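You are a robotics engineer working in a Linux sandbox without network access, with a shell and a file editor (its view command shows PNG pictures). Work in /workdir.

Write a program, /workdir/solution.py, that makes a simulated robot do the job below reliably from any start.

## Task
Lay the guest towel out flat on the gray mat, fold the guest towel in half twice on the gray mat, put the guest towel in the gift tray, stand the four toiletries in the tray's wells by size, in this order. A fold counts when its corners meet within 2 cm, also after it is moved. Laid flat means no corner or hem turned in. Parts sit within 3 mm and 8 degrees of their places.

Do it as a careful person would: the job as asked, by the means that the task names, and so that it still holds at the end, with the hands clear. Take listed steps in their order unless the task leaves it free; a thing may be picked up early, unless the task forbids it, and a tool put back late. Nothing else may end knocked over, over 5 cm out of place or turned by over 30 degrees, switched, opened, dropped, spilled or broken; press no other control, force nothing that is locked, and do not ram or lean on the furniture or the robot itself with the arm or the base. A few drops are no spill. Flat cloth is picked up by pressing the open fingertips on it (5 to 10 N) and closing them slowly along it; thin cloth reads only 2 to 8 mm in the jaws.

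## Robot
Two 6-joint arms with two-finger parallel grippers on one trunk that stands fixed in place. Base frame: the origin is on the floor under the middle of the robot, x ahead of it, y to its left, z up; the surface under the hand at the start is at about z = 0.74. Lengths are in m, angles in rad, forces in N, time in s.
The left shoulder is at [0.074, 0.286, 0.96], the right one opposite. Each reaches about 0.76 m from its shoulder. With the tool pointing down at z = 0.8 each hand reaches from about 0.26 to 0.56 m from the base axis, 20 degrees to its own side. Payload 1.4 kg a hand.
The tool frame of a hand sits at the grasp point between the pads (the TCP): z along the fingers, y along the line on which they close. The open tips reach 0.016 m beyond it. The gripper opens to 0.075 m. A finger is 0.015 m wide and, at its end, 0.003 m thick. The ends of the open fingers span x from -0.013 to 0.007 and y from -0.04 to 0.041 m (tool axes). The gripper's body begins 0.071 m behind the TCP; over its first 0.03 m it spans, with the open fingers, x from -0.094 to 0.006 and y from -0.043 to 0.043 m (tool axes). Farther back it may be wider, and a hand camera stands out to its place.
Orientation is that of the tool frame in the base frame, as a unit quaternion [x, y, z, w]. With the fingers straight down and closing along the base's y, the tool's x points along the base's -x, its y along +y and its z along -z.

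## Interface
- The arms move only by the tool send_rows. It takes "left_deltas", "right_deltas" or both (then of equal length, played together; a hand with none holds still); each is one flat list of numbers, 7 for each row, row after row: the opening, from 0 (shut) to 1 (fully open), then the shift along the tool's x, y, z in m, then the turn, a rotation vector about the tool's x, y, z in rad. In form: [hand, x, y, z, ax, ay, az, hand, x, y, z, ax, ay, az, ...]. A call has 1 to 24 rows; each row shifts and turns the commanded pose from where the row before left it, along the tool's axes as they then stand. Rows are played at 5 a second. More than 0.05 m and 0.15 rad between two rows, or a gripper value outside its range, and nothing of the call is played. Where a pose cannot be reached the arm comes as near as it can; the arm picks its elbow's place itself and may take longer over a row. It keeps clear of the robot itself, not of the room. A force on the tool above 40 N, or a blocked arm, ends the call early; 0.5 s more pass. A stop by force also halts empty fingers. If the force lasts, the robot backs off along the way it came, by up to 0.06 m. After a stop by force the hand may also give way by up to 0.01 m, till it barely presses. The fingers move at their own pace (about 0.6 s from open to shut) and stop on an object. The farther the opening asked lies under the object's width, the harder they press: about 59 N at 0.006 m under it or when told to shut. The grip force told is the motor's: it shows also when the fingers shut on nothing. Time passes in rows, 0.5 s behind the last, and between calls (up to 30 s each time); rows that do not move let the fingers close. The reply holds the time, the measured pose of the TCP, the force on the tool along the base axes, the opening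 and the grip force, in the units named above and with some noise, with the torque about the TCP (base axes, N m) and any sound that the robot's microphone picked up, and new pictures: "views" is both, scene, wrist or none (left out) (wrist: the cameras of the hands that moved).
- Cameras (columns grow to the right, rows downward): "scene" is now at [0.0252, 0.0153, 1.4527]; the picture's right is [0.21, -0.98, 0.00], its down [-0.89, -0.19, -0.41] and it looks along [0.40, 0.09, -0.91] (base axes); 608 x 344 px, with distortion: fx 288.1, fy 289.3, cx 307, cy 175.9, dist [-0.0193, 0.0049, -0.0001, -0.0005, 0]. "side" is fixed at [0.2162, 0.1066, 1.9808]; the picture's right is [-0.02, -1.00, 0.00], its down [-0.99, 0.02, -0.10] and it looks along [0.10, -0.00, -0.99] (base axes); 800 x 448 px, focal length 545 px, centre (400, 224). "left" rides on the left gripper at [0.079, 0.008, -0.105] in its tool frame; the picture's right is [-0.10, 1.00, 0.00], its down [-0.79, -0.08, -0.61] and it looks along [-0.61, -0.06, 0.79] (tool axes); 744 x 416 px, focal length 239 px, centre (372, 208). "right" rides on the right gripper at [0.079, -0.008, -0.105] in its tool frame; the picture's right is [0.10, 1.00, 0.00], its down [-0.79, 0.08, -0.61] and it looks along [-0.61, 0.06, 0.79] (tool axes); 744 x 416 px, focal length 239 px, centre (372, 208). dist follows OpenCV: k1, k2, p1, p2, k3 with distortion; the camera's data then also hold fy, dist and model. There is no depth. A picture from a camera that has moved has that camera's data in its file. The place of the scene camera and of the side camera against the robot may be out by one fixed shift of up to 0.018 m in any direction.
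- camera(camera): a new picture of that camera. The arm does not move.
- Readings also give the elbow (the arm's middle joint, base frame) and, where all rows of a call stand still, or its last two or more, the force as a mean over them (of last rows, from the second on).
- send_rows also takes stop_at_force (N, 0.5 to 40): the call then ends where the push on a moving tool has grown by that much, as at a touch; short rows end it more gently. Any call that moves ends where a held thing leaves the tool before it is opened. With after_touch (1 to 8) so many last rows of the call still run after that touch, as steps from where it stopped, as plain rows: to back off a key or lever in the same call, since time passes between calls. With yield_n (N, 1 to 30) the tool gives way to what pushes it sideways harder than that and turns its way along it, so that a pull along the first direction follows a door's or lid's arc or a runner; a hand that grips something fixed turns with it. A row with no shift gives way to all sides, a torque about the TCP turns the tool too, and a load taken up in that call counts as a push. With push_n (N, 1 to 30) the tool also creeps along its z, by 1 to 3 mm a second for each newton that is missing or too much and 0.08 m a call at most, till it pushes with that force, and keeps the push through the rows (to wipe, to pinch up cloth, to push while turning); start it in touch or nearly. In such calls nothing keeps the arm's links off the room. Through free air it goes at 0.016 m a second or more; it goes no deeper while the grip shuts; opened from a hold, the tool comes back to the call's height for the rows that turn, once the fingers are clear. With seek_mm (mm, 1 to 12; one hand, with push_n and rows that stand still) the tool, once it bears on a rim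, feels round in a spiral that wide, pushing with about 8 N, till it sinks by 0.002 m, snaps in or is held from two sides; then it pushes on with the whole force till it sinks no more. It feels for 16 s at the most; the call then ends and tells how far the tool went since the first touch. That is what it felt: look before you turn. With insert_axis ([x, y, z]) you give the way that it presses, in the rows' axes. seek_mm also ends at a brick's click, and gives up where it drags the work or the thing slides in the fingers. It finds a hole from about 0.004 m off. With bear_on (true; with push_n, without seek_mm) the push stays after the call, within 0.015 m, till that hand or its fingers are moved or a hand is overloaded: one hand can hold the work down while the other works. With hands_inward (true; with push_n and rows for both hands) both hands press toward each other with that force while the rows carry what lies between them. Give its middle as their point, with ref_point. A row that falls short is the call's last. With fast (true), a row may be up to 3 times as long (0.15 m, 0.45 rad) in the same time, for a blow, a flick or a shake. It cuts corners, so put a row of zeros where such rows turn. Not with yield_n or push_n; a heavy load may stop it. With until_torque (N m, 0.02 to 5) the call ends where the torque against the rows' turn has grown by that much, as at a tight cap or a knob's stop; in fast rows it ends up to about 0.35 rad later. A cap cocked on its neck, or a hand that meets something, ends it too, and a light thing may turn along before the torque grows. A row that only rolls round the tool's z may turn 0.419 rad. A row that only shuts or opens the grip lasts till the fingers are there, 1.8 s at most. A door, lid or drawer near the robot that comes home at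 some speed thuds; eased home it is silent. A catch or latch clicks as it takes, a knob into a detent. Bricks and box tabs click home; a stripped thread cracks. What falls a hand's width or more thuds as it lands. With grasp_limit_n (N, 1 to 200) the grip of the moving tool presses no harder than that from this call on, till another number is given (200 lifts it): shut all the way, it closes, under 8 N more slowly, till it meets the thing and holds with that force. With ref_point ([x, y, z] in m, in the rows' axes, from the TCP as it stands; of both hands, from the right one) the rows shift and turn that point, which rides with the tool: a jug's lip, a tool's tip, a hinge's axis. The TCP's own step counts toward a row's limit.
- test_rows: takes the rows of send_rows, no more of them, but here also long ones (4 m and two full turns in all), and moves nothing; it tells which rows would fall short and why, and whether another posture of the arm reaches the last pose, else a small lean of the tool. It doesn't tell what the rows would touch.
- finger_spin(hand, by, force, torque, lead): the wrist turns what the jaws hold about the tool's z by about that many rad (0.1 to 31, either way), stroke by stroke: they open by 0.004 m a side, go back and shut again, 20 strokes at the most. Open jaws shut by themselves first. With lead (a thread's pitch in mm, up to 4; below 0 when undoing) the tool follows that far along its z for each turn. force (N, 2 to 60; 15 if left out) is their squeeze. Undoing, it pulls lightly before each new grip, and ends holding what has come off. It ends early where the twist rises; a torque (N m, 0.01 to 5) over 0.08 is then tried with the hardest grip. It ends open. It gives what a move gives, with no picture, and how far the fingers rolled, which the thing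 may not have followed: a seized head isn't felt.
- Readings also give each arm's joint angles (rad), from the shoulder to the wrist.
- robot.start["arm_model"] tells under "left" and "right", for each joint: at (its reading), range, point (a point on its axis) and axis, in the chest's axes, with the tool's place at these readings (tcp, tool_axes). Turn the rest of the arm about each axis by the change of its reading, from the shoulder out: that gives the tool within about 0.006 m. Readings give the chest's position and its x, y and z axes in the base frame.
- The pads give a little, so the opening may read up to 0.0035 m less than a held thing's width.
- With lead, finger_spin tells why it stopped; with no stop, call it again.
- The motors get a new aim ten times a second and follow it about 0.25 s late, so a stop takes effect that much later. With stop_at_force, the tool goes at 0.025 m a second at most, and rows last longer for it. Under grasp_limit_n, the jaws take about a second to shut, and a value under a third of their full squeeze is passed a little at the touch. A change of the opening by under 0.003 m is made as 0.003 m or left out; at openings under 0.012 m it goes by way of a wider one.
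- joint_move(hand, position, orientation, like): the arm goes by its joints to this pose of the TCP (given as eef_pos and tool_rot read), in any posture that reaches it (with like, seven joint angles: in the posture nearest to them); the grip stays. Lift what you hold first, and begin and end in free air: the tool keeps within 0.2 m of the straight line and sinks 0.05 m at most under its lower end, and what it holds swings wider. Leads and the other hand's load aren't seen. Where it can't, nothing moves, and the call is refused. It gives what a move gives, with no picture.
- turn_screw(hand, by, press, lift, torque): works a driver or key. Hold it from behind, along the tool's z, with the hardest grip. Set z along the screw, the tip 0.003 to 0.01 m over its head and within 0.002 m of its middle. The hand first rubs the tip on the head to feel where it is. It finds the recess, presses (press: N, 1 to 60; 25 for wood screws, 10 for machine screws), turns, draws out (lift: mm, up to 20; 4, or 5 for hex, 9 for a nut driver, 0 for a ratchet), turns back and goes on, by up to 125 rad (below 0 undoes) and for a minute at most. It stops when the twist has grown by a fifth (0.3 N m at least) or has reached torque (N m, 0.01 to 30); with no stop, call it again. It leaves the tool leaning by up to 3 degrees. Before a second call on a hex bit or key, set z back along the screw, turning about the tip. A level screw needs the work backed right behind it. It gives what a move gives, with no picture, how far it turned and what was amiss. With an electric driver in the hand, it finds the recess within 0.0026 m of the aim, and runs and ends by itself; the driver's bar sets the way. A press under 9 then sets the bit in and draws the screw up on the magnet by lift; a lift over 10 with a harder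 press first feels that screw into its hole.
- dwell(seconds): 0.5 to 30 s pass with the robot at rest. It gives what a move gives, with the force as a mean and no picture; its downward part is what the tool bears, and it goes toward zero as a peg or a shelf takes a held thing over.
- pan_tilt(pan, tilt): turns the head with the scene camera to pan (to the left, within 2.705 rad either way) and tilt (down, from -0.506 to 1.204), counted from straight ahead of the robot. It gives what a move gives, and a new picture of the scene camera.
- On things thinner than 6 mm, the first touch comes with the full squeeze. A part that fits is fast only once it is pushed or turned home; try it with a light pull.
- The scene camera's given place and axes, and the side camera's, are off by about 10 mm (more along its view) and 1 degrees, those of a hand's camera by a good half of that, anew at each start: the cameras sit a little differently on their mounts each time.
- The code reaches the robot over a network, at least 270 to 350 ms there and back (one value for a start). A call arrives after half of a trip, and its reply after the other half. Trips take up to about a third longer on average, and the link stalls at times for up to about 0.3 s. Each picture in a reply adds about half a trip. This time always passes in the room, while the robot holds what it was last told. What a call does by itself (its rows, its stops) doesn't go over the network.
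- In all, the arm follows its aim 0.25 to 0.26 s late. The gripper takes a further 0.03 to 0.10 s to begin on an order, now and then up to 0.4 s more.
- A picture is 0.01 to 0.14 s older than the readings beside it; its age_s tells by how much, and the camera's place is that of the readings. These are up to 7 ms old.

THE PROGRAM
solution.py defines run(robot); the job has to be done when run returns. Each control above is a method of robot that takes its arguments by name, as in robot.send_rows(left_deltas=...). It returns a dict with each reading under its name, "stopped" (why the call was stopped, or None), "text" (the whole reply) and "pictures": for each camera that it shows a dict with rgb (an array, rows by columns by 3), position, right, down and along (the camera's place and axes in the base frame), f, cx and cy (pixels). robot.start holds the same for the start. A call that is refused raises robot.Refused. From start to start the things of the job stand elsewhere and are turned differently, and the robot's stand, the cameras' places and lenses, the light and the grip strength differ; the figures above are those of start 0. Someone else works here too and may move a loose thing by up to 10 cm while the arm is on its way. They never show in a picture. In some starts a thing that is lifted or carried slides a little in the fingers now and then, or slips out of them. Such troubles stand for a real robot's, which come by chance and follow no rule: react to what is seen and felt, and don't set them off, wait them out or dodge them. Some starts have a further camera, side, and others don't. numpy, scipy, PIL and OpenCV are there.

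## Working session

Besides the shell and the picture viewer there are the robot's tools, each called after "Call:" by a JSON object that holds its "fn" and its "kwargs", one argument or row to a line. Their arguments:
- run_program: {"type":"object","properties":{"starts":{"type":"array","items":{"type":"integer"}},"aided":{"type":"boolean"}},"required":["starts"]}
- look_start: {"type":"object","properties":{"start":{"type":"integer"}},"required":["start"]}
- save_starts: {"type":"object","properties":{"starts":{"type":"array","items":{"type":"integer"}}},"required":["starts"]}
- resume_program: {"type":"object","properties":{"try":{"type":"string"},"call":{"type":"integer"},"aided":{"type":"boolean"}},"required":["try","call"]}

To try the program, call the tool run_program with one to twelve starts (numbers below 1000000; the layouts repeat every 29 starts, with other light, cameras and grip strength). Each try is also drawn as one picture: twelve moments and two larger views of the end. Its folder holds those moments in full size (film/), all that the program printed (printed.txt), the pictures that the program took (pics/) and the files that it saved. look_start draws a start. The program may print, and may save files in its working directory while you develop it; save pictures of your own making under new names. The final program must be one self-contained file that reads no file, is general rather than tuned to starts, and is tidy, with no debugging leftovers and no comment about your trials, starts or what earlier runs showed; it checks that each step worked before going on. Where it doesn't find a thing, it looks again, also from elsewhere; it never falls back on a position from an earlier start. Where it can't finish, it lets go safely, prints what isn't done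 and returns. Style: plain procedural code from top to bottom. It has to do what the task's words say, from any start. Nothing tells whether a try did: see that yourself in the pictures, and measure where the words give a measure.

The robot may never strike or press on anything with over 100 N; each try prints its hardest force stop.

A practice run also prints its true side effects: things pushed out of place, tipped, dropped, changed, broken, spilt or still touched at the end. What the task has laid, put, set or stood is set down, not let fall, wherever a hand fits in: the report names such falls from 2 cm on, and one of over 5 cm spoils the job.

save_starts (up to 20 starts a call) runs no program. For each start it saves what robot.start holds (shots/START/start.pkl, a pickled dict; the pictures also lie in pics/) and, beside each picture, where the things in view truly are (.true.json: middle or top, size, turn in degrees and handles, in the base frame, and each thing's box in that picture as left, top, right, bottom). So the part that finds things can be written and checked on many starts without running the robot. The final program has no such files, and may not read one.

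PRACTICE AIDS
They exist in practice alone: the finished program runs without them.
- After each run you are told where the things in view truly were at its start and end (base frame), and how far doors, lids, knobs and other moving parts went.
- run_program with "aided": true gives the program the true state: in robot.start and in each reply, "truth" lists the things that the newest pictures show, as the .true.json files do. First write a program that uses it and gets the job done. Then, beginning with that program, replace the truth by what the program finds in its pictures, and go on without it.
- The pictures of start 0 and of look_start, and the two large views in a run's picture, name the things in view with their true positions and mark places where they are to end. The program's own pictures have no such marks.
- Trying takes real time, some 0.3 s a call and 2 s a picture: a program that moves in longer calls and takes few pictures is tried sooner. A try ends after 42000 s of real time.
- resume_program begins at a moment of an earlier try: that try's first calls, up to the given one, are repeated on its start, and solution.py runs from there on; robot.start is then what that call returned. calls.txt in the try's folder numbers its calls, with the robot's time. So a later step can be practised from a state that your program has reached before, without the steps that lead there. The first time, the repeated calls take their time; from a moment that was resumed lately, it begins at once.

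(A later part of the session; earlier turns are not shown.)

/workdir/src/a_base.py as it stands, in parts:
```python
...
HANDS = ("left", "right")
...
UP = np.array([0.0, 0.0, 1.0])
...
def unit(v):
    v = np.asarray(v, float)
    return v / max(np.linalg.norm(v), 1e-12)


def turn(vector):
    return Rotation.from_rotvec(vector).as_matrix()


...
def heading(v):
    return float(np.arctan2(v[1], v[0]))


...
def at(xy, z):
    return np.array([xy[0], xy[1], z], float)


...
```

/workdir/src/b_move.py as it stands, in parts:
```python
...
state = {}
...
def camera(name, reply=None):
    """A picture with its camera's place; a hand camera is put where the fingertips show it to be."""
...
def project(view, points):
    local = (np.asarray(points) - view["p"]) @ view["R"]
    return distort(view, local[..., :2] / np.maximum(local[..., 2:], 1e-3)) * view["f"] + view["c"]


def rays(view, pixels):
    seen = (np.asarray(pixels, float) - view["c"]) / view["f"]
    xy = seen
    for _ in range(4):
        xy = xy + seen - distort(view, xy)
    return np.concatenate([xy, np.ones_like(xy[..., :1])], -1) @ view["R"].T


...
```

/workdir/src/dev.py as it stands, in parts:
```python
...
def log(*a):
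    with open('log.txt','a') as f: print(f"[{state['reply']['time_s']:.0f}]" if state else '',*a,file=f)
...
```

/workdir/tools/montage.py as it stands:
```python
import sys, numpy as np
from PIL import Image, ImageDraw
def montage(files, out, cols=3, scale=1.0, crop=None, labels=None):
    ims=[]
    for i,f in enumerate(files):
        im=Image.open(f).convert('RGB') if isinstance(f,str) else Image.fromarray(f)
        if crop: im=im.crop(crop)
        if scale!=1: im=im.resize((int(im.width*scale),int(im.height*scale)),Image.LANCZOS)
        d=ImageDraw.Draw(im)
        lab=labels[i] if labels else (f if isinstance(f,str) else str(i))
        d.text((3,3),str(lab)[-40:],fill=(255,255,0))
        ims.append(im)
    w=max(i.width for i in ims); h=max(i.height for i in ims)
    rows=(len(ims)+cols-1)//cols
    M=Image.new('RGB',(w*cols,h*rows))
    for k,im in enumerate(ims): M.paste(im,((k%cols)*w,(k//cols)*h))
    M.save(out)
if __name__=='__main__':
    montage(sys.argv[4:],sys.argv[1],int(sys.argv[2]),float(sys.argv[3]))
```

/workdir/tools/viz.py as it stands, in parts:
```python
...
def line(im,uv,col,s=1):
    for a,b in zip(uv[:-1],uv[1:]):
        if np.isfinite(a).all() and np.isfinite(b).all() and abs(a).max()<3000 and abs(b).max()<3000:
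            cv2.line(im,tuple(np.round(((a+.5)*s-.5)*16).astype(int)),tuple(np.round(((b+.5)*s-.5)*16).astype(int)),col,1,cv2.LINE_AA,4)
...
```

View /workdir/tmp/m.png

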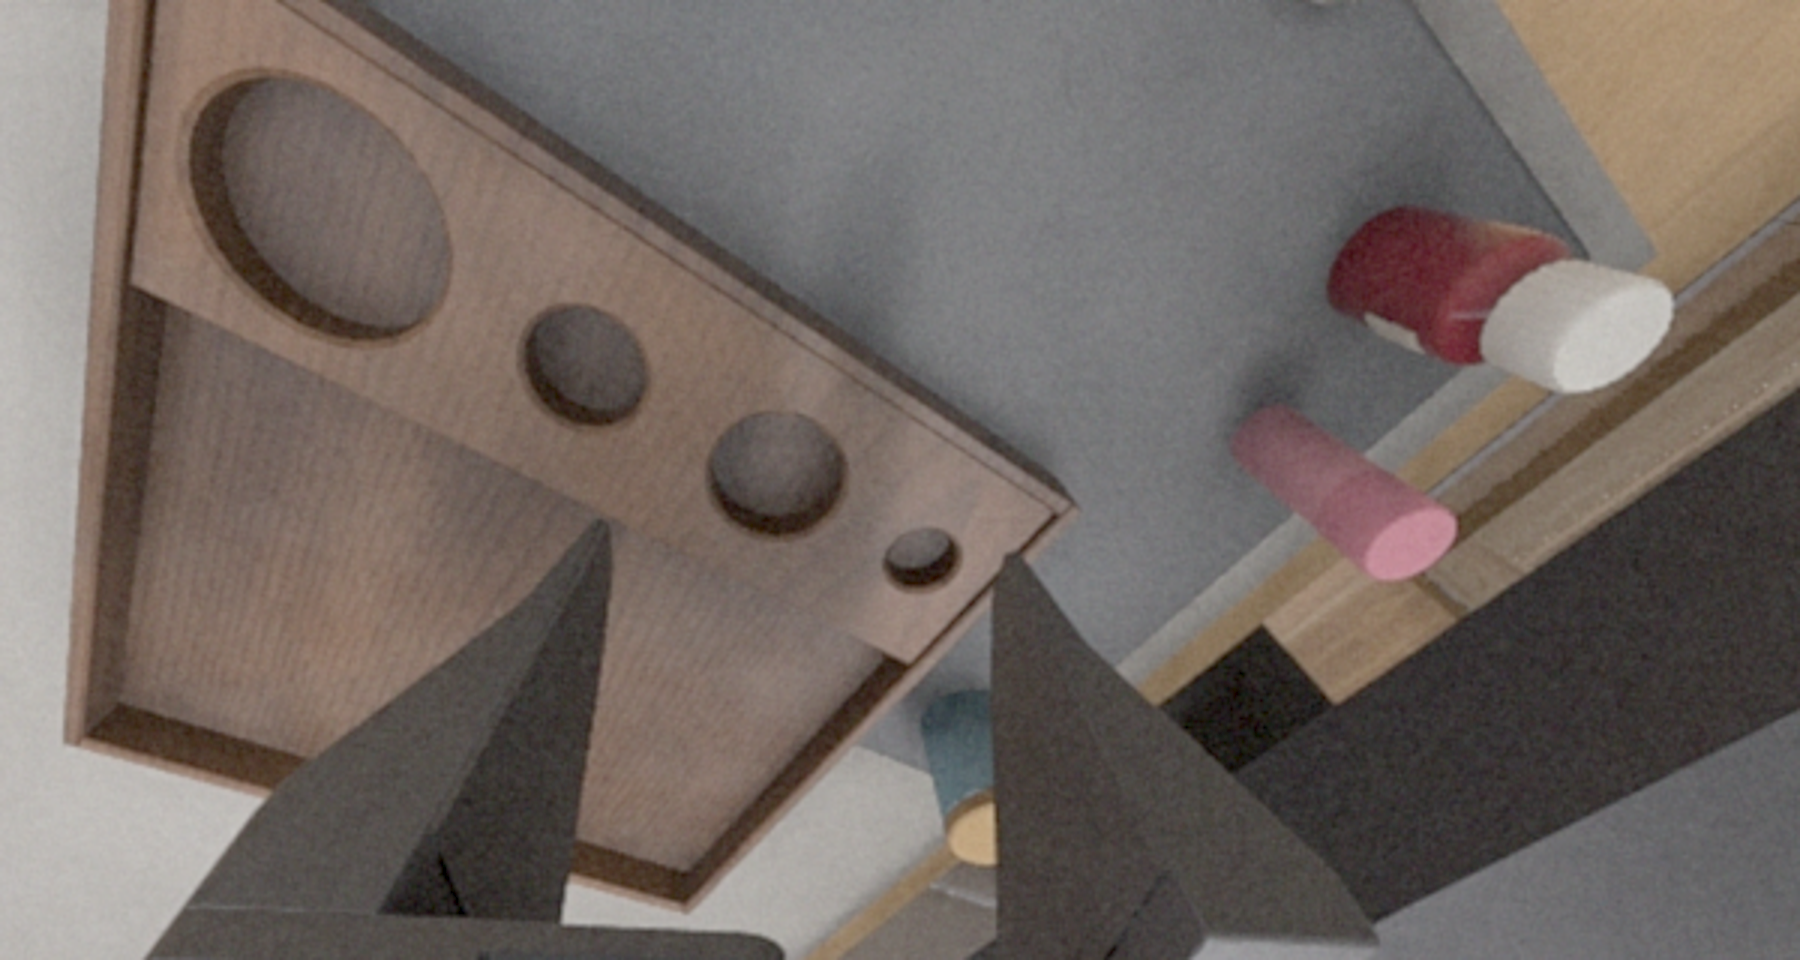

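```bash
cd /workdir; python3 - <<'E'
from PIL import Image, ImageDraw
import numpy as np
a=Image.open('runs/005_start1/pics/002_right.png').crop((120,150,600,416)).resize((1920,1064),Image.BICUBIC)
a=np.array(a).astype(float); a=255*(a/255)**0.5
im=Image.fromarray(a.astype(np.uint8)); d=ImageDraw.Draw(im)
for x in range(120,600,20): d.line([((x-120+.5)*4,0),((x-120+.5)*4,12)],fill=(255,0,0)); d.text(((x-120)*4,14),str(x),fill=(255,0,0))
for y in range(160,416,20): d.line([(0,(y-150+.5)*4),(12,(y-150+.5)*4)],fill=(255,0,0)); d.text((14,(y-150)*4),str(y),fill=(255,0,0))
im.save('tmp/m.png')
E
```

```text
(no output)
```

View /workdir/tmp/m.png

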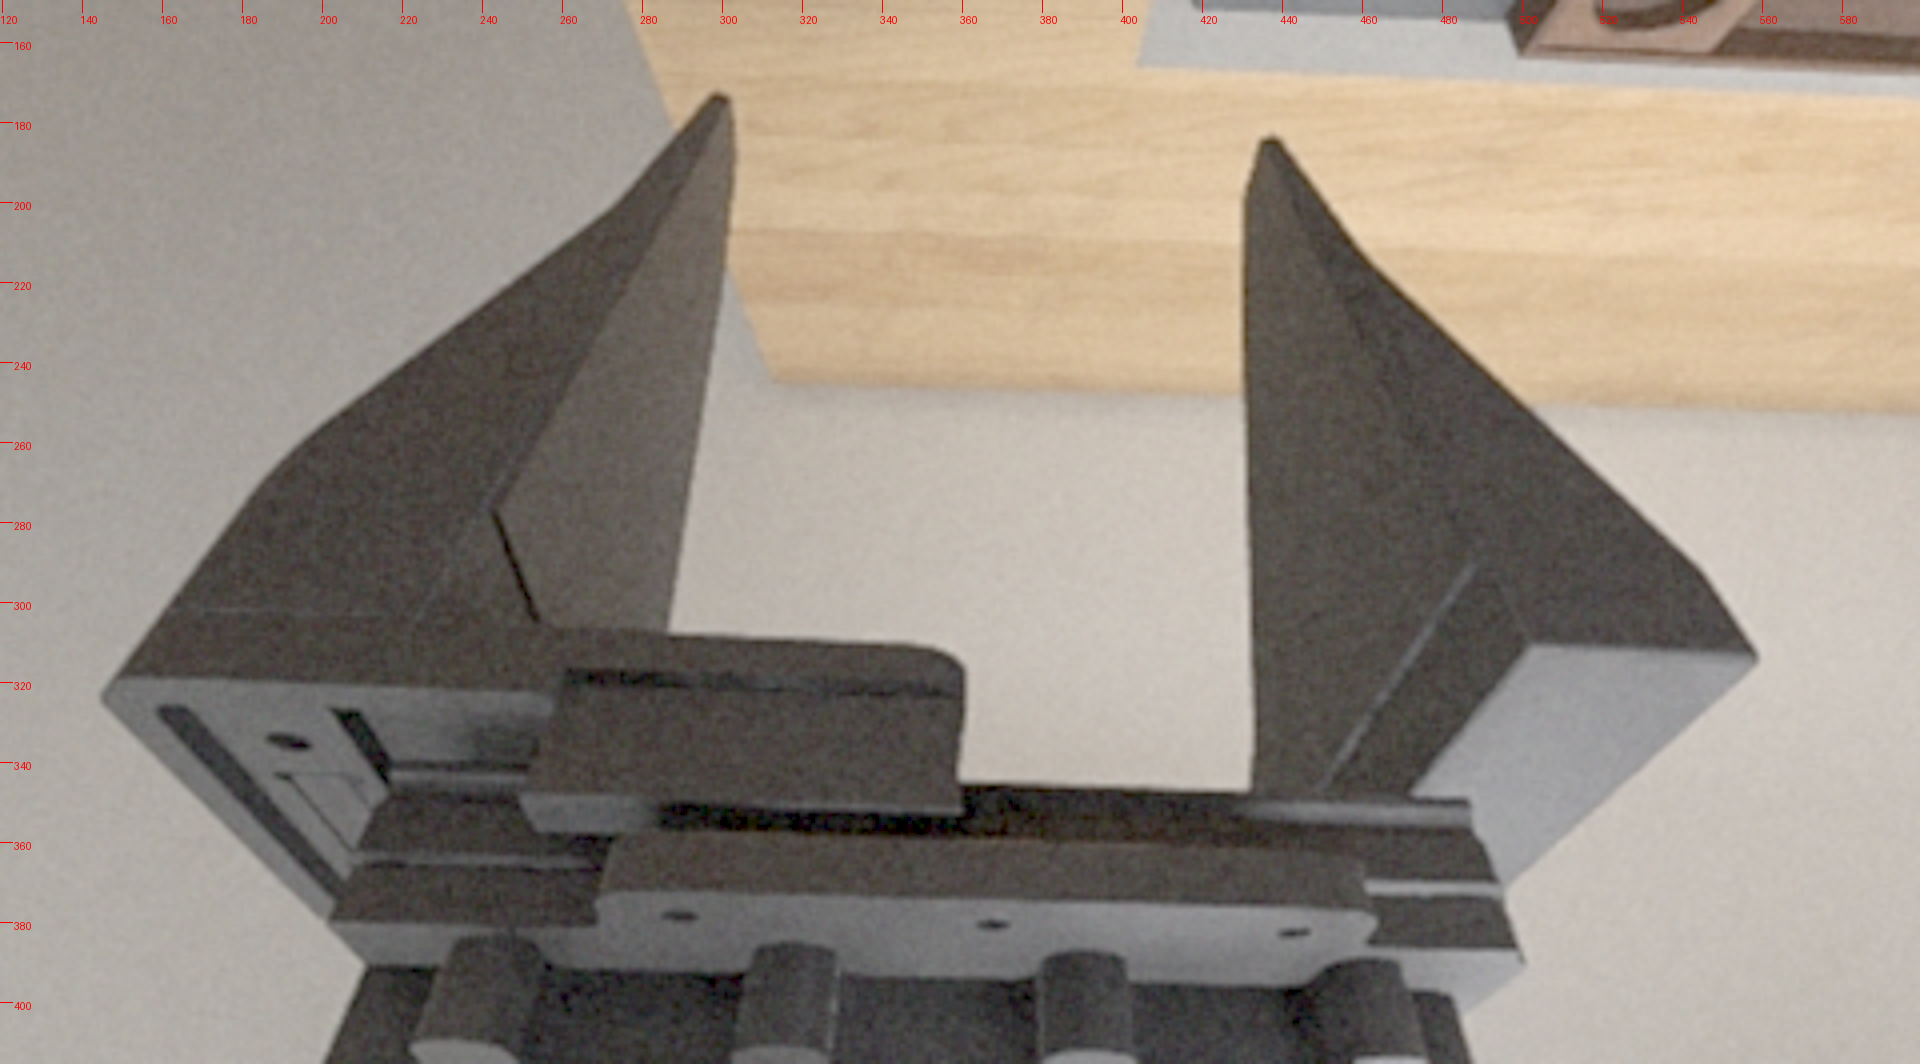

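```bash
cd /workdir; cat > tools/env.py <<'E'
import sys,os,glob,pickle,json,numpy as np
sys.path.insert(0,'/workdir/tools')
from PIL import Image
from montage import montage
import viz
def load_src(*names,g=None):
    for n in names: exec(compile(open(f'/workdir/src/{n}.py').read(),n,'exec'),g)
def trace(run):
    out=[]
    with open(f'/workdir/runs/{run}/trace.pkl','rb') as f:
        while True:
            try: out.append(pickle.load(f))
            except EOFError: break
    return out
def full_reply(run,e):
    r=dict(e['reply']); r['pictures']={c:dict(p) for c,p in r['pictures'].items()}
    for c in list(r['pictures']):
        f=[x for x in e['files'] if x.endswith(f'_{c}.png')]
        if f: r['pictures'][c]['rgb']=np.array(Image.open(f'/workdir/runs/{run}/pics/{f[-1]}').convert('RGB')); r['pictures'][c]['file']=f[-1]
        else: del r['pictures'][c]
    return r
def things(reply):
    t=reply.get('truth') or []
    return {th['name']+('_top' if 'top' in th else ''):th for th in (t if isinstance(t,list) else t['things'])}
np.set_printoptions(precision=4,suppress=True,linewidth=200)
E
python3 - <<'E'
import sys; sys.path.insert(0,'tools')
from env import *
load_src('a_base','b_move',g=globals())
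T=trace('005_start1'); e=T[2]; r=full_reply('005_start1',e)
state.update(reply=r,mount=T[3]['mount']); print(state['mount'])
v=camera('right'); p,R=v['tool']; o=R.T@(v['p']-p); print(o)
for nm,a,b in [('tip',(299,173),(437,184)),('kink',(303,190),(430,199)),('pad base',(243,277),(489,290)),('okink',(272,202),(460,214)),('outer',(193,261),(527,275))]:
    d=rays(v,[a,b])@R
    # symmetric: P0=(x,-y,z), P1=(x,y,z)
    A=np.array([[d[0,0],-d[1,0]],[d[0,2],-d[1,2]],[d[0,1],d[1,1]]]); t=np.linalg.lstsq(A,[0,0,-2*o[1]],rcond=None)[0]
    print(nm,o+t[0]*d[0],o+t[1]*d[1])
for nm,px,y in [('farL',(286,308),-0.0375),('farR',(433,347),0.0375),('kinkL',(303,190),-.0375),('kinkR',(430,199),.0375),('padL',(243,277),-.0375),('padR',(489,290),.0375),('baseR',(502,310),.0375),('baseL',(215,320),-.0375),('baseRfar',(472,348),.0375)]:
    d=rays(v,px)@R; print(nm,o+d*(y-o[1])/d[1])
for nm,px,z in [('oL',(145,324),-0.066),('oR',(559,314),-0.062),('oLfar',(201,379),-0.066),('oRfar',(495,371),-0.062),('barend',(360,312),-0.06),('body',(300,345),-0.071)]:
    d=rays(v,px)@R; print(nm,o+d*(z-o[2])/d[2])
print(things(T[0]['reply']).keys())
E
```

```text
{'left': array([-0.0017, -0.0038, -0.0024]), 'right': array([-0.0047,  0.0012,  0.0051])}
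[ 0.0748 -0.0057 -0.0995]
tip [ 0.0052 -0.0391  0.0172] [0.0056 0.0391 0.0174]
kink [-0.0052 -0.0375  0.0161] [-0.0046  0.0374  0.0166]
pad base [ 0.0133 -0.0369 -0.0571] [ 0.0135  0.0369 -0.0567]
okink [ 0.0026 -0.0463 -0.0074] [ 0.0036  0.0461 -0.0065]
outer [ 0.0078 -0.0575 -0.0484] [ 0.009   0.057  -0.0464]
farL [-0.0435 -0.0375 -0.0346]
farR [-0.0494  0.0375 -0.0478]
kinkL [-0.0053 -0.0375  0.0162]
kinkR [-0.0048  0.0375  0.0168]
padL [ 0.012  -0.0375 -0.0562]
padR [ 0.0126  0.0375 -0.0561]
baseR [ 0.0144  0.0375 -0.0637]
baseL [ 0.0148 -0.0375 -0.0706]
baseRfar [-0.0099  0.0375 -0.064 ]
oL [ 0.0011 -0.0629 -0.066 ]
oR [ 0.011   0.0577 -0.062 ]
oLfar [-0.0432 -0.0619 -0.066 ]
oRfar [-0.0355  0.0576 -0.062 ]
barend [ 0.0026 -0.0021 -0.06  ]
body [ 0.0041 -0.0181 -0.071 ]
dict_keys(['guest towel', 'gray mat_top', 'gift tray_top', 'gift tray', 'hand cream pot', 'rose oil vial', 'bath salts tube', 'balm stick', 'black prep board'])
```

```bash
cd /workdir; python3 tools/montage.py tmp/m.png 4 0.78 $(for i in 0 1 2 3 4 5 6 8 10 12 13 15 16 18 20 21 22 25 28 30 33 35 37 39; do echo shots/$i/pics/000_scene.png; done)
```

```text
(no output)
```

View /workdir/tmp/m.png

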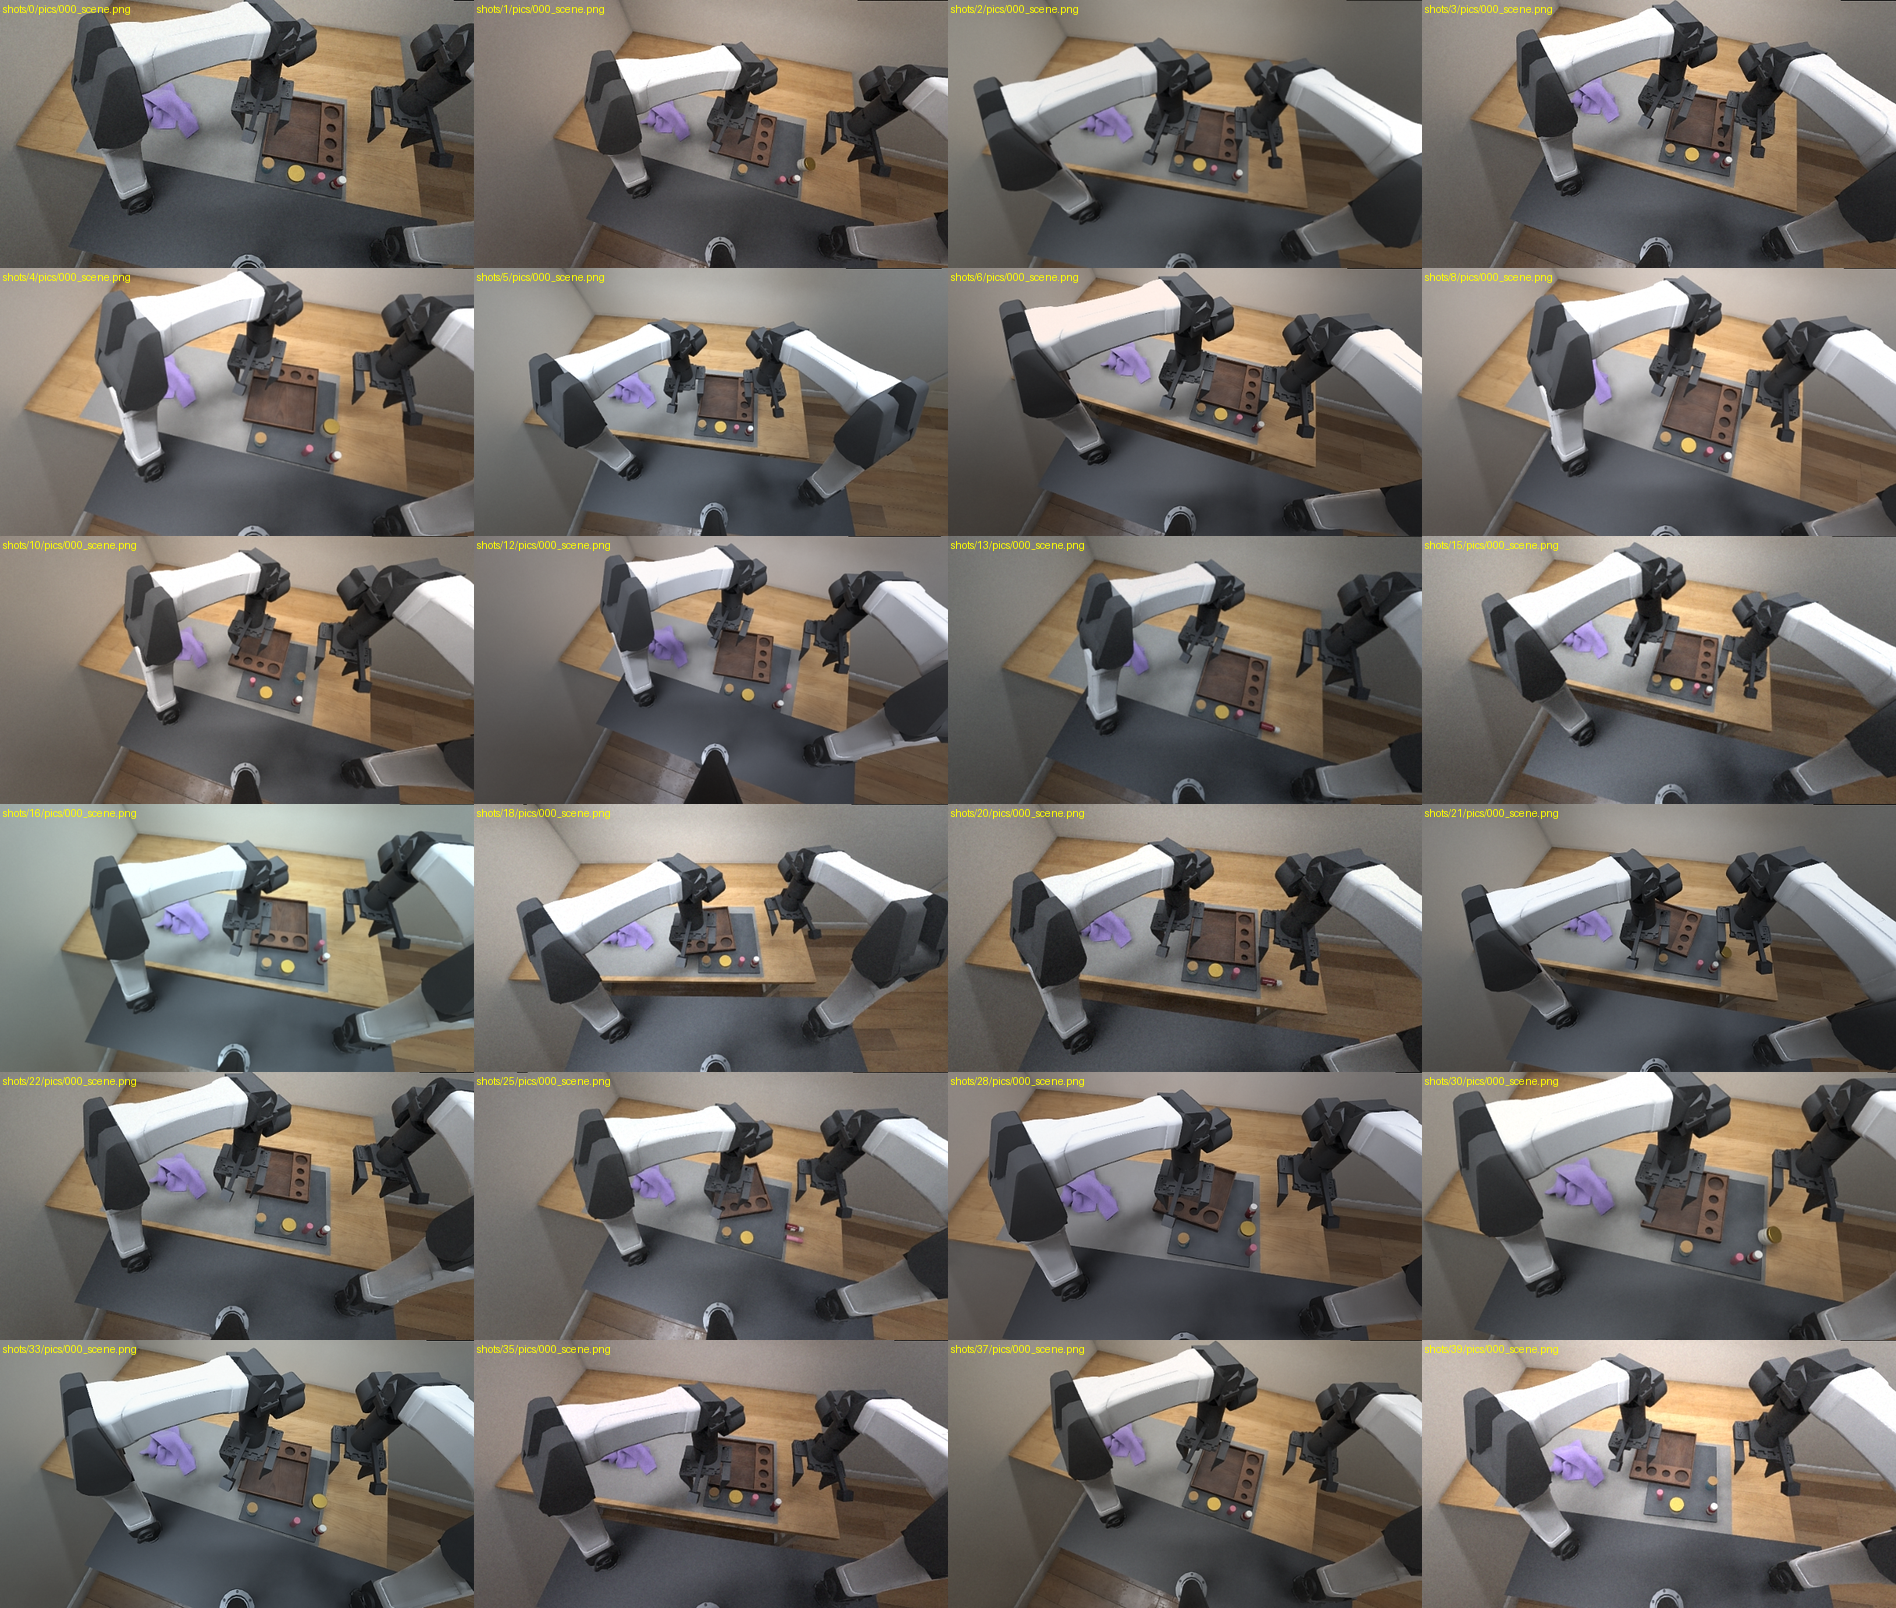

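```bash
cd /workdir; cat > tmp/trk.py <<'E'
import sys; sys.path.insert(0,'/workdir/tools')
from env import *
load_src('a_base','b_move',g=globals())
FINGER=np.array([[0.007,0,0.016],[-0.007,0,0.016],[0.007,0.003,0.016],[-0.007,0.003,0.016],[0.015,0,-0.07],[0.013,0.026,-0.07],[-0.065,0,-0.06],[-0.06,0.026,-0.07]])
def hand_mask(view,w):
    m=np.zeros(view['rgb'].shape[:2],np.uint8); p,R=view['tool']
    for s in (1,-1):
        P=(FINGER+[0,w/2,0])*[1,s,1]
        cv2.fillConvexPoly(m,cv2.convexHull(np.round(project(view,p+P@R.T)).astype(np.int32)),1)
    P=np.array([[0.012,y,z] for y in(-0.05,0.05) for z in (-0.058,-0.11)])
    cv2.fillConvexPoly(m,cv2.convexHull(np.round(project(view,p+P@R.T)).astype(np.int32)),1)
    return cv2.dilate(m,np.ones((9,9),np.uint8))>0
def feats(rgb):
    a=np.log(cv2.GaussianBlur(rgb.astype(np.float32),(0,0),0.7)+6)
    L=a.mean(2); c1=a[...,0]-a[...,1]; c2=a[...,1]-a[...,2]
    g=(np.hypot(c1,c2)<0.15)&(L>4)
    c1-=np.median(c1[g]); c2-=np.median(c2[g])
    return L,c1,c2
G0=dict(U=0.127,V=0.12,wu=0.006,wv=0.006,top=0.774,floor=0.755,strip=0.771,su=0.049,u0=0.085,u1=0.085,u2=0.085,u3=0.085,v0=0.075,v1=0.018,v2=-0.033,v3=-0.083,r0=0.0275,r1=0.0165,r2=0.0205,r3=0.013,wf=0.757)
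def tray_edges(G,eye):
    # returns P,T,N (bright->dark or inside->outside),kind(0 light,1 tray),tag
    out=[]
    def seg(a,b,N,kind,tag,n=24):
        t=np.linspace(0.04,0.96,n)[:,None]; a=np.array(a);b=np.array(b)
        out.append(np.c_[a+(b-a)*t,np.tile(unit(b-a),(n,1)),np.tile(N,(n,1)),np.full(n,kind),np.full(n,tag)])
    U,V=G['U'],G['V']; u,v=U-G['wu'],V-G['wv']; z=G['top']
    for k,(n,h,l,hi,li) in enumerate([([1,0,0],U,V,u,v),([-1,0,0],U,V,u,v),([0,1,0],V,U,v,u),([0,-1,0],V,U,v,u)]):
        n=np.array(n,float); t=np.cross(UP,n); d=eye@n-h
        if d>0.03: seg(n*h-t*l+UP*z,n*h+t*l+UP*z,n,0,0); seg(n*h-t*l+UP*0.75,n*h+t*l+UP*0.75,n,2,1)
        elif d<0.0: seg(n*h-t*l+UP*z,n*h+t*l+UP*z,n,1,2)
        else: seg(n*h-t*l+UP*z,n*h+t*l+UP*z,n,2,2)
        if k==0:
            a,b=n*G['su']-t*li,n*G['su']+t*li
            if eye[0]<G['su']-0.03: seg(a+UP*G['strip'],b+UP*G['strip'],-n,0,3); seg(a+UP*G['floor'],b+UP*G['floor'],n,0,4)
        elif d<-0.04:
            a,b=n*hi-t*li,n*hi+t*li
            a[0]=min(a[0],G['su']-0.01); b[0]=min(b[0],G['su']-0.01)
            seg(a+UP*z,b+UP*z,-n,0,5); seg(a+UP*G['floor'],b+UP*G['floor'],n,0,6)
    for k in range(4):
        c=np.array([G[f'u{k}'],G[f'v{k}'],G['strip']]); r=G[f'r{k}']
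        dist=np.linalg.norm((c-eye)[:2]); a=heading(c-eye)+np.linspace(-1.1,1.1,14)
        if dist<0.04: continue
        n=np.c_[np.cos(a),np.sin(a),0*a]
        out.append(np.c_[c+n*r,np.cross(UP,n),-n,np.zeros(14),np.full(14,7)])
        a=heading(c-eye)+np.linspace(-0.6,0.6,8); n=np.c_[np.cos(a),np.sin(a),0*a]; c[2]=G['wf']
        if dist/(eye[2]-0.77)*0.015<1.3*r: out.append(np.c_[c+n*r,np.cross(UP,n),n,np.zeros(8),np.full(8,8)])
    return np.concatenate(out)
def moved(view,x):
    v=dict(view); v['R']=turn(x[:3])@view['R']; v['p']=view['p']+x[3:6]; return v
def search(maps,hid,uv,n,kind,w):
    s=np.arange(-w-3,w+3.1,0.5); pts=uv[:,None]+n[:,None]*s[:,None]
    H,W=hid.shape; inside=(pts[...,0]>1)&(pts[...,0]<W-2)&(pts[...,1]>1)&(pts[...,1]<H-2)
    xy=np.clip(pts,0,[W-1,H-1]); bad=hid[xy[...,1].round().astype(int),xy[...,0].round().astype(int)]|~inside
    prof=ndimage.map_coordinates(maps,[np.broadcast_to(np.minimum(kind,1)[:,None],bad.shape),xy[...,1],xy[...,0]],order=1)
    g=-ndimage.gaussian_filter1d(prof,1.5+w/6,axis=1,order=1)*(1.5+w/6)*2.5
    g[bad]=0; sc=np.minimum(g,0.5+0.1*g)*np.exp(-0.5*(s/w*1.2)**2); sc[:,:4]=sc[:,-4:]=-1
    peak=(g>=np.roll(g,1,1))&(g>=np.roll(g,-1,1)); k=np.argmax(np.where(peak,sc,-1),1); i=np.arange(len(k)); k=np.clip(k,1,len(s)-2)
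    a,b,c=g[i,k-1],g[i,k],g[i,k+1]; off=s[k]+0.25*(a-c)/np.minimum(a-2*b+c,-1e-6)
    wt=np.clip((b-0.08)/0.25,0,1)*~bad[:,len(s)//2]
    return np.clip(off,-w-3,w+3),wt
def fit(view,w,pose,G,x=None,wins=(40,30,20,12,8,5,4,3,3)):
    L,c1,c2=feats(view['rgb']); hid=hand_mask(view,w)
    tr=np.clip((c1-0.06)/0.1,0,1)*np.clip((c1*1.1-c2+0.02)/0.08,0,1)*np.clip((c2+0.02)/0.06,0,1)
    tr=cv2.GaussianBlur(tr,(0,0),0.7)
    maps=np.stack([L,tr]); x=np.zeros(6) if x is None else x.copy(); Rt=turn(UP*pose[2]); o=at(pose,0)
    for win in wins:
        v=moved(view,x); E=tray_edges(G,(v['p']-o)@Rt)
        if win>10: E=E[np.isin(E[:,10],(1,2))]
        else: E=E[E[:,9]<2]
        P=o+E[:,:3]@Rt.T; uv=project(v,P); t=project(v,P+E[:,3:6]@Rt.T*1e-3)-uv; n=t[:,::-1]*[1,-1]; n/=np.linalg.norm(n,axis=1)[:,None]+1e-9
        n*=np.sign(((project(v,P+E[:,6:9]@Rt.T*1e-3)-uv)*n).sum(1))[:,None]
        off,wt=search(maps,hid,uv,n,E[:,9],win)
        J=np.stack([((project(moved(view,x+np.eye(6)[k]*1e-4),P)-uv)*n).sum(1)/1e-4 for k in range(6)],1)
        prior=np.diag(1/np.array([0.05,0.05,0.05,0.012,0.012,0.012])**2)*(win if win>10 else 1)**2; d=np.zeros(6)
        for sc in (1,0.6,0.35,0.2):
            ww=wt/(1+((off-J@d)/(sc*win))**2)**2
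            d=np.linalg.solve(J.T@(J*ww[:,None])+prior,J.T@(ww*off)-prior@x)
        x+=d
    return x,dict(E=E,uv=uv,n=n,off=off-J@d,wt=wt,ww=ww,tr=tr,hid=hid,J=J)
def views(run):
    T=trace(run); mount=T[3]['mount']; tray=None
    for e in T:
        th=things(e['reply'])
        if 'gift tray' in th: tray=th['gift tray']
        r=full_reply(run,e)
        for h in HANDS:
            if h in r['pictures']:
                state.update(reply=r,mount=mount); yield h,camera(h),r,np.array([*tray['centre'][:2],np.radians(tray['yaw'])])
if __name__=='__main__':
    run=sys.argv[1]; ims=[]
    for h,v,r,pose in views(run):
        x,d=fit(v,r[h+'_grip_width'],pose,G0)
        im=v['rgb'].copy(); im[d['hid']]//=2
        for p,n,o,w in zip(d['uv'],d['n'],d['off'],d['ww']):
            if abs(p).max()<2000: cv2.circle(im,tuple(p.round().astype(int)),1,(0,255,0) if w>0.3 else (255,0,0),-1)
        print(h,r['pictures'][h]['file'],np.degrees(x[:3]).round(1),(x[3:]*1000).round(1),d['ww'].sum().round(),d['wt'].sum().round())
        ims.append(im)
    montage(ims[::2][:15],'/workdir/tmp/m.png',3,0.85)
E
python3 tmp/trk.py 005_start1
```

```text
left 000_left.png [ 1.4 -0.9 -1.8] [ 0.1  4.1 -0.6] 118.0 224.0
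right 000_right.png [-0.8  3.4 -1.4] [ 6.3  6.5 14.1] 81.0 197.0
left 002_left.png [ 1.1  1.2 -1. ] [ 0.3  3.4 -0.5] 76.0 161.0
right 002_right.png [ 1.2  5.7 -1. ] [10.1  3.6 14.2] 65.0 199.0
right 004_right.png [-3.2  2.8 -0.8] [ 8.5 -7.1 -2.1] 77.0 205.0
right 005_right.png [-2.9  3.5 -1. ] [ 3.8 -2.5  6.7] 77.0 189.0
right 006_right.png [-1.5  4.7 -0.8] [16.1 -2.3  1.2] 49.0 174.0
right 007_right.png [-2.3  2.6 -1.4] [ 6.6 -9.1  3.1] 77.0 185.0
right 009_right.png [-3.8  4.7 -1.6] [11.6  5.5  2.5] 44.0 112.0
right 010_right.png [-2.5  3.1 -1.5] [ 5.3 -8.1  3.8] 60.0 137.0
right 011_right.png [ 1.8  2.7 -1.3] [  5.  -22.1  -3.9] 37.0 113.0
right 012_right.png [-2.2  4.1 -0.9] [ 19.9 -10.7  -4.6] 50.0 183.0
right 013_right.png [-2.4  3.3 -1. ] [  8.6 -11.1  -1.8] 65.0 221.0
right 014_right.png [-2.5  4.5  0.1] [ 14.3 -11.5  -4. ] 83.0 219.0
right 015_right.png [-3.7  3.  -0.6] [ 3.6 -6.9  5.8] 69.0 146.0
right 016_right.png [-3.3  2.9 -1. ] [ 4.9 -1.5  4.5] 85.0 175.0
right 018_right.png [ 1.9  3.  -1.3] [11.3  3.4 12. ] 88.0 247.0
left 020_left.png [ 1.3 -0.6 -2.1] [0.9 2.3 1.3] 86.0 194.0
left 021_left.png [ 1.4  0.1 -1.9] [5.4 5.2 1.3] 82.0 239.0
left 022_left.png [ 1.4 -0.2 -1.9] [3.  6.7 3.1] 56.0 139.0
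left 023_left.png [ 1.5 -0.8 -1.5] [4.4 2.2 4. ] 95.0 192.0
left 024_left.png [ 1.5 -0.7 -1.5] [2.9 3.2 3.7] 74.0 165.0
left 025_left.png [ 0.6 -0.1 -2. ] [7.8 4.3 1.5] 100.0 253.0
left 026_left.png [ 2.   0.3 -2. ] [ 7.7 -3.4  5.6] 69.0 106.0
left 027_left.png [ 0.4 -0.7 -1.7] [4.5 7.9 0.9] 70.0 198.0
left 028_left.png [ 1.2 -0.2 -1.6] [ 6.1 -2.9  1.5] 92.0 216.0
left 029_left.png [ 2.5 -0.7 -1.9] [ 0.6 -2.8  8.4] 47.0 75.0
left 030_left.png [ 2.1 -0.2 -1.8] [0.9 3.6 4.3] 70.0 140.0
left 031_left.png [ 1.2 -1.1 -2.1] [-0.3  5.4 -1.4] 99.0 191.0
left 033_left.png [ 0.3  0.1 -0.7] [-1.8 -1.6 -1.2] 122.0 233.0
```

View /workdir/tmp/m.png

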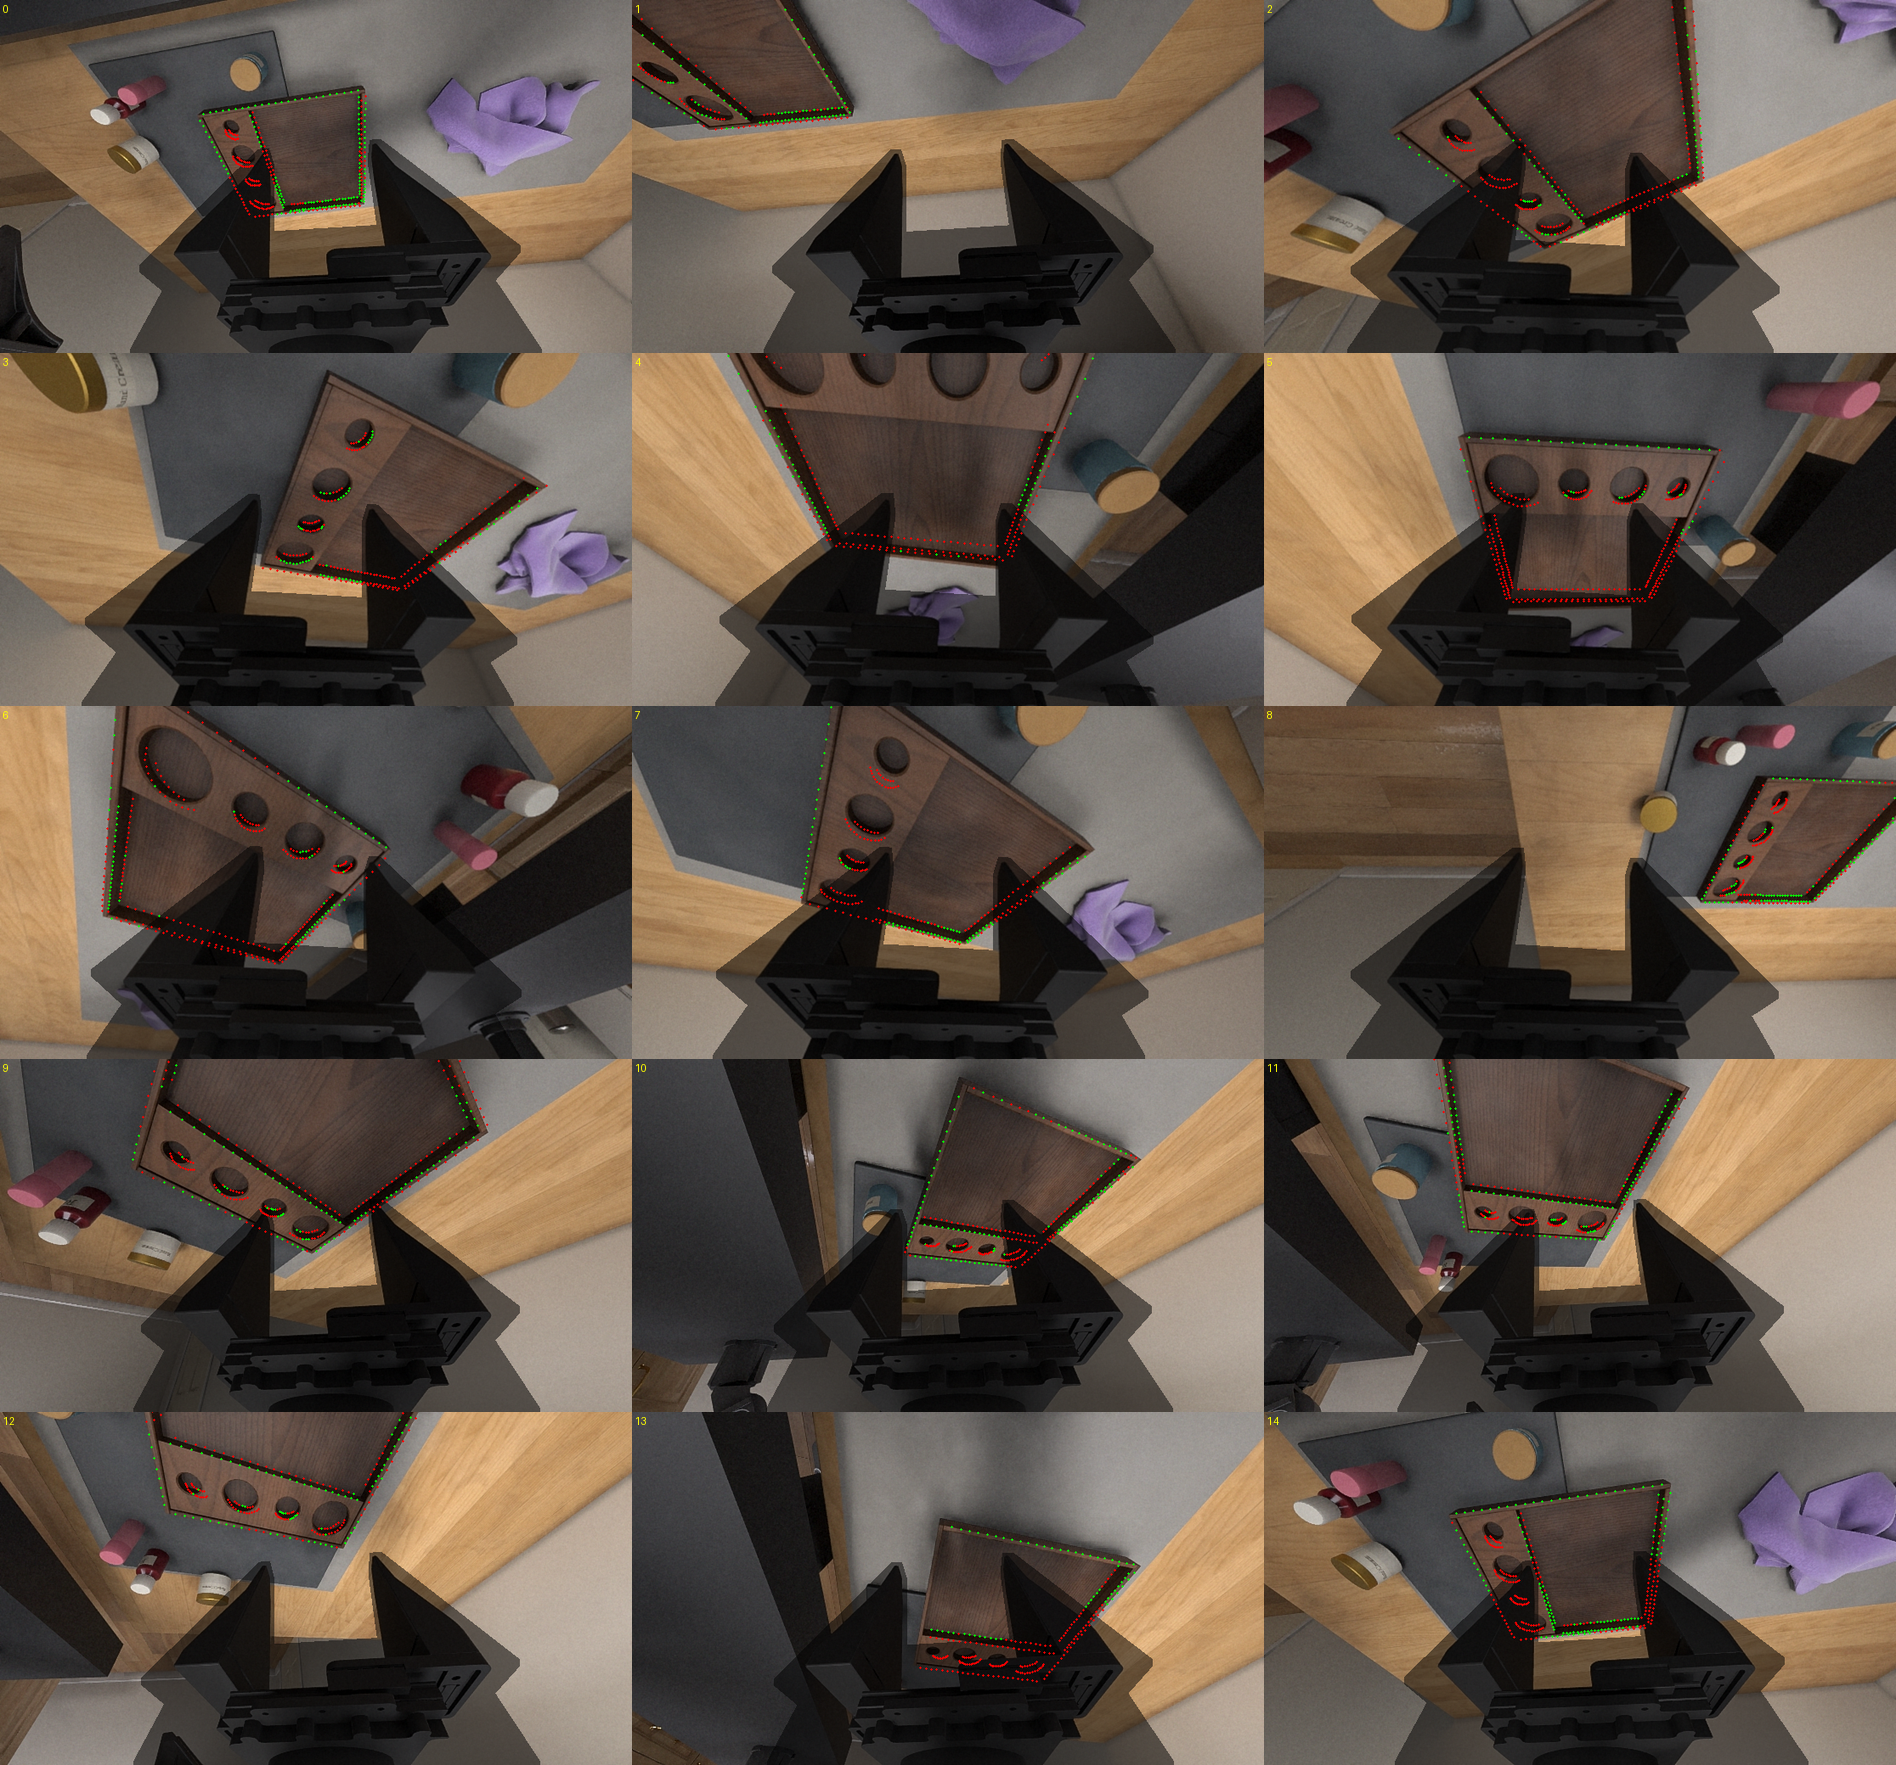

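```bash
cd /workdir; cat > tmp/geo.py <<'E'
from trk import *
data=[]
for run in ('005_start1','005_start15','005_start25'):
    for h,v,r,pose in views(run): data.append([run,h,v,r,pose,None])
G=dict(G0); G.update(wu=0.005,wv=0.005,v0=0.078,v1=0.018,v2=-0.036,v3=-0.087,V=0.119)
keys=[k for k in G if k not in('top','U')]
for it in range(7):
    H=np.zeros((len(keys),)*2); b=np.zeros(len(keys)); tot=0
    for D in data:
        run,h,v,r,pose,x=D
        wins=(40,30,20,12,8,6,6) if it in(0,3) else (6,4,4) if it<4 else (3,2)
        x,d=fit(v,r[h+'_grip_width'],pose,G,None if it in (0,3) else x,wins); D[5]=x; 
        if len(D)<7: D.append(0)
        D[6]=d['ww'].sum()/d['wt'].sum(),d['ww'].sum()
        Rt=turn(UP*pose[2]); o=at(pose,0); vv=moved(v,x); eye=(vv['p']-o)@Rt
        def px(G):
            E=tray_edges(G,eye); E=E[E[:,9]<2]; return project(vv,o+E[:,:3]@Rt.T)
        p0=px(G)
        if len(p0)!=len(d['n']): continue
        try: Jg=np.stack([((px({**G,k:G[k]+1e-5})-p0)*d['n']).sum(1)/1e-5 for k in keys],1)
        except ValueError: continue
        J=d['J']; sc=[3,2,1.5,1.5,1,0.7,0.7][it]; w=d['wt']/(1+(d['off']/sc)**2)**2
        A=J.T@(J*w[:,None])+np.diag(1/np.array([0.05]*3+[0.012]*3)**2); B=J.T@(Jg*w[:,None])
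        H+=Jg.T@(Jg*w[:,None])-B.T@np.linalg.solve(A,B); b+=Jg.T@(w*d['off'])-B.T@np.linalg.solve(A,J.T@(w*d['off'])); tot+=w.sum()
    dl=np.linalg.solve(H+np.eye(len(keys))*1e4,b)
    for k,e in zip(keys,dl): G[k]+=e*1.3
    print(it,round(tot),{k:round(float(v),4) for k,v in G.items()})
pickle.dump((G,[(run,h,{k:x for k,x in v.items() if k!='rgb'},{k:x for k,x in r.items() if k!='pictures'},pose,x,q) for run,h,v,r,pose,x,q in data]),open('/workdir/tmp/geo.pkl','wb'))
for run,h,v,r,pose,x,q in data:
    p,R=v['tool']; tip=p+R@[0,0,0.016]; e=turn(x[:3])@(tip-v['p'])+v['p']+x[3:]-tip
    print(run[4:],h[0],r['pictures'][h]['file'][:3],'tip',tip.round(2),'yaw %4.0f'%np.degrees(heading(-R[:,0])),'rot',np.degrees(x[:3]).round(1),'tip err',(e*1000).round(1),np.round(q,2))
E
cd tmp; time python3 geo.py
```

```text
0 14999 {'U': 0.127, 'V': 0.1201, 'wu': 0.005, 'wv': 0.0047, 'top': 0.774, 'floor': 0.7565, 'strip': 0.7684, 'su': 0.0511, 'u0': 0.0864, 'u1': 0.0864, 'u2': 0.0865, 'u3': 0.0863, 'v0': 0.0827, 'v1': 0.0203, 'v2': -0.0386, 'v3': -0.0934, 'r0': 0.0255, 'r1': 0.015, 'r2': 0.0191, 'r3': 0.0105, 'wf': 0.7568}Traceback (most recent call last):
  File "/workdir/tmp/geo.py", line 10, in <module>
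    run,h,v,r,pose,x=D
    ^^^^^^^^^^^^^^^^
ValueError: too many values to unpack (expected 6)

real	0m6.731s
user	0m6.631s
sys	0m0.263s
```

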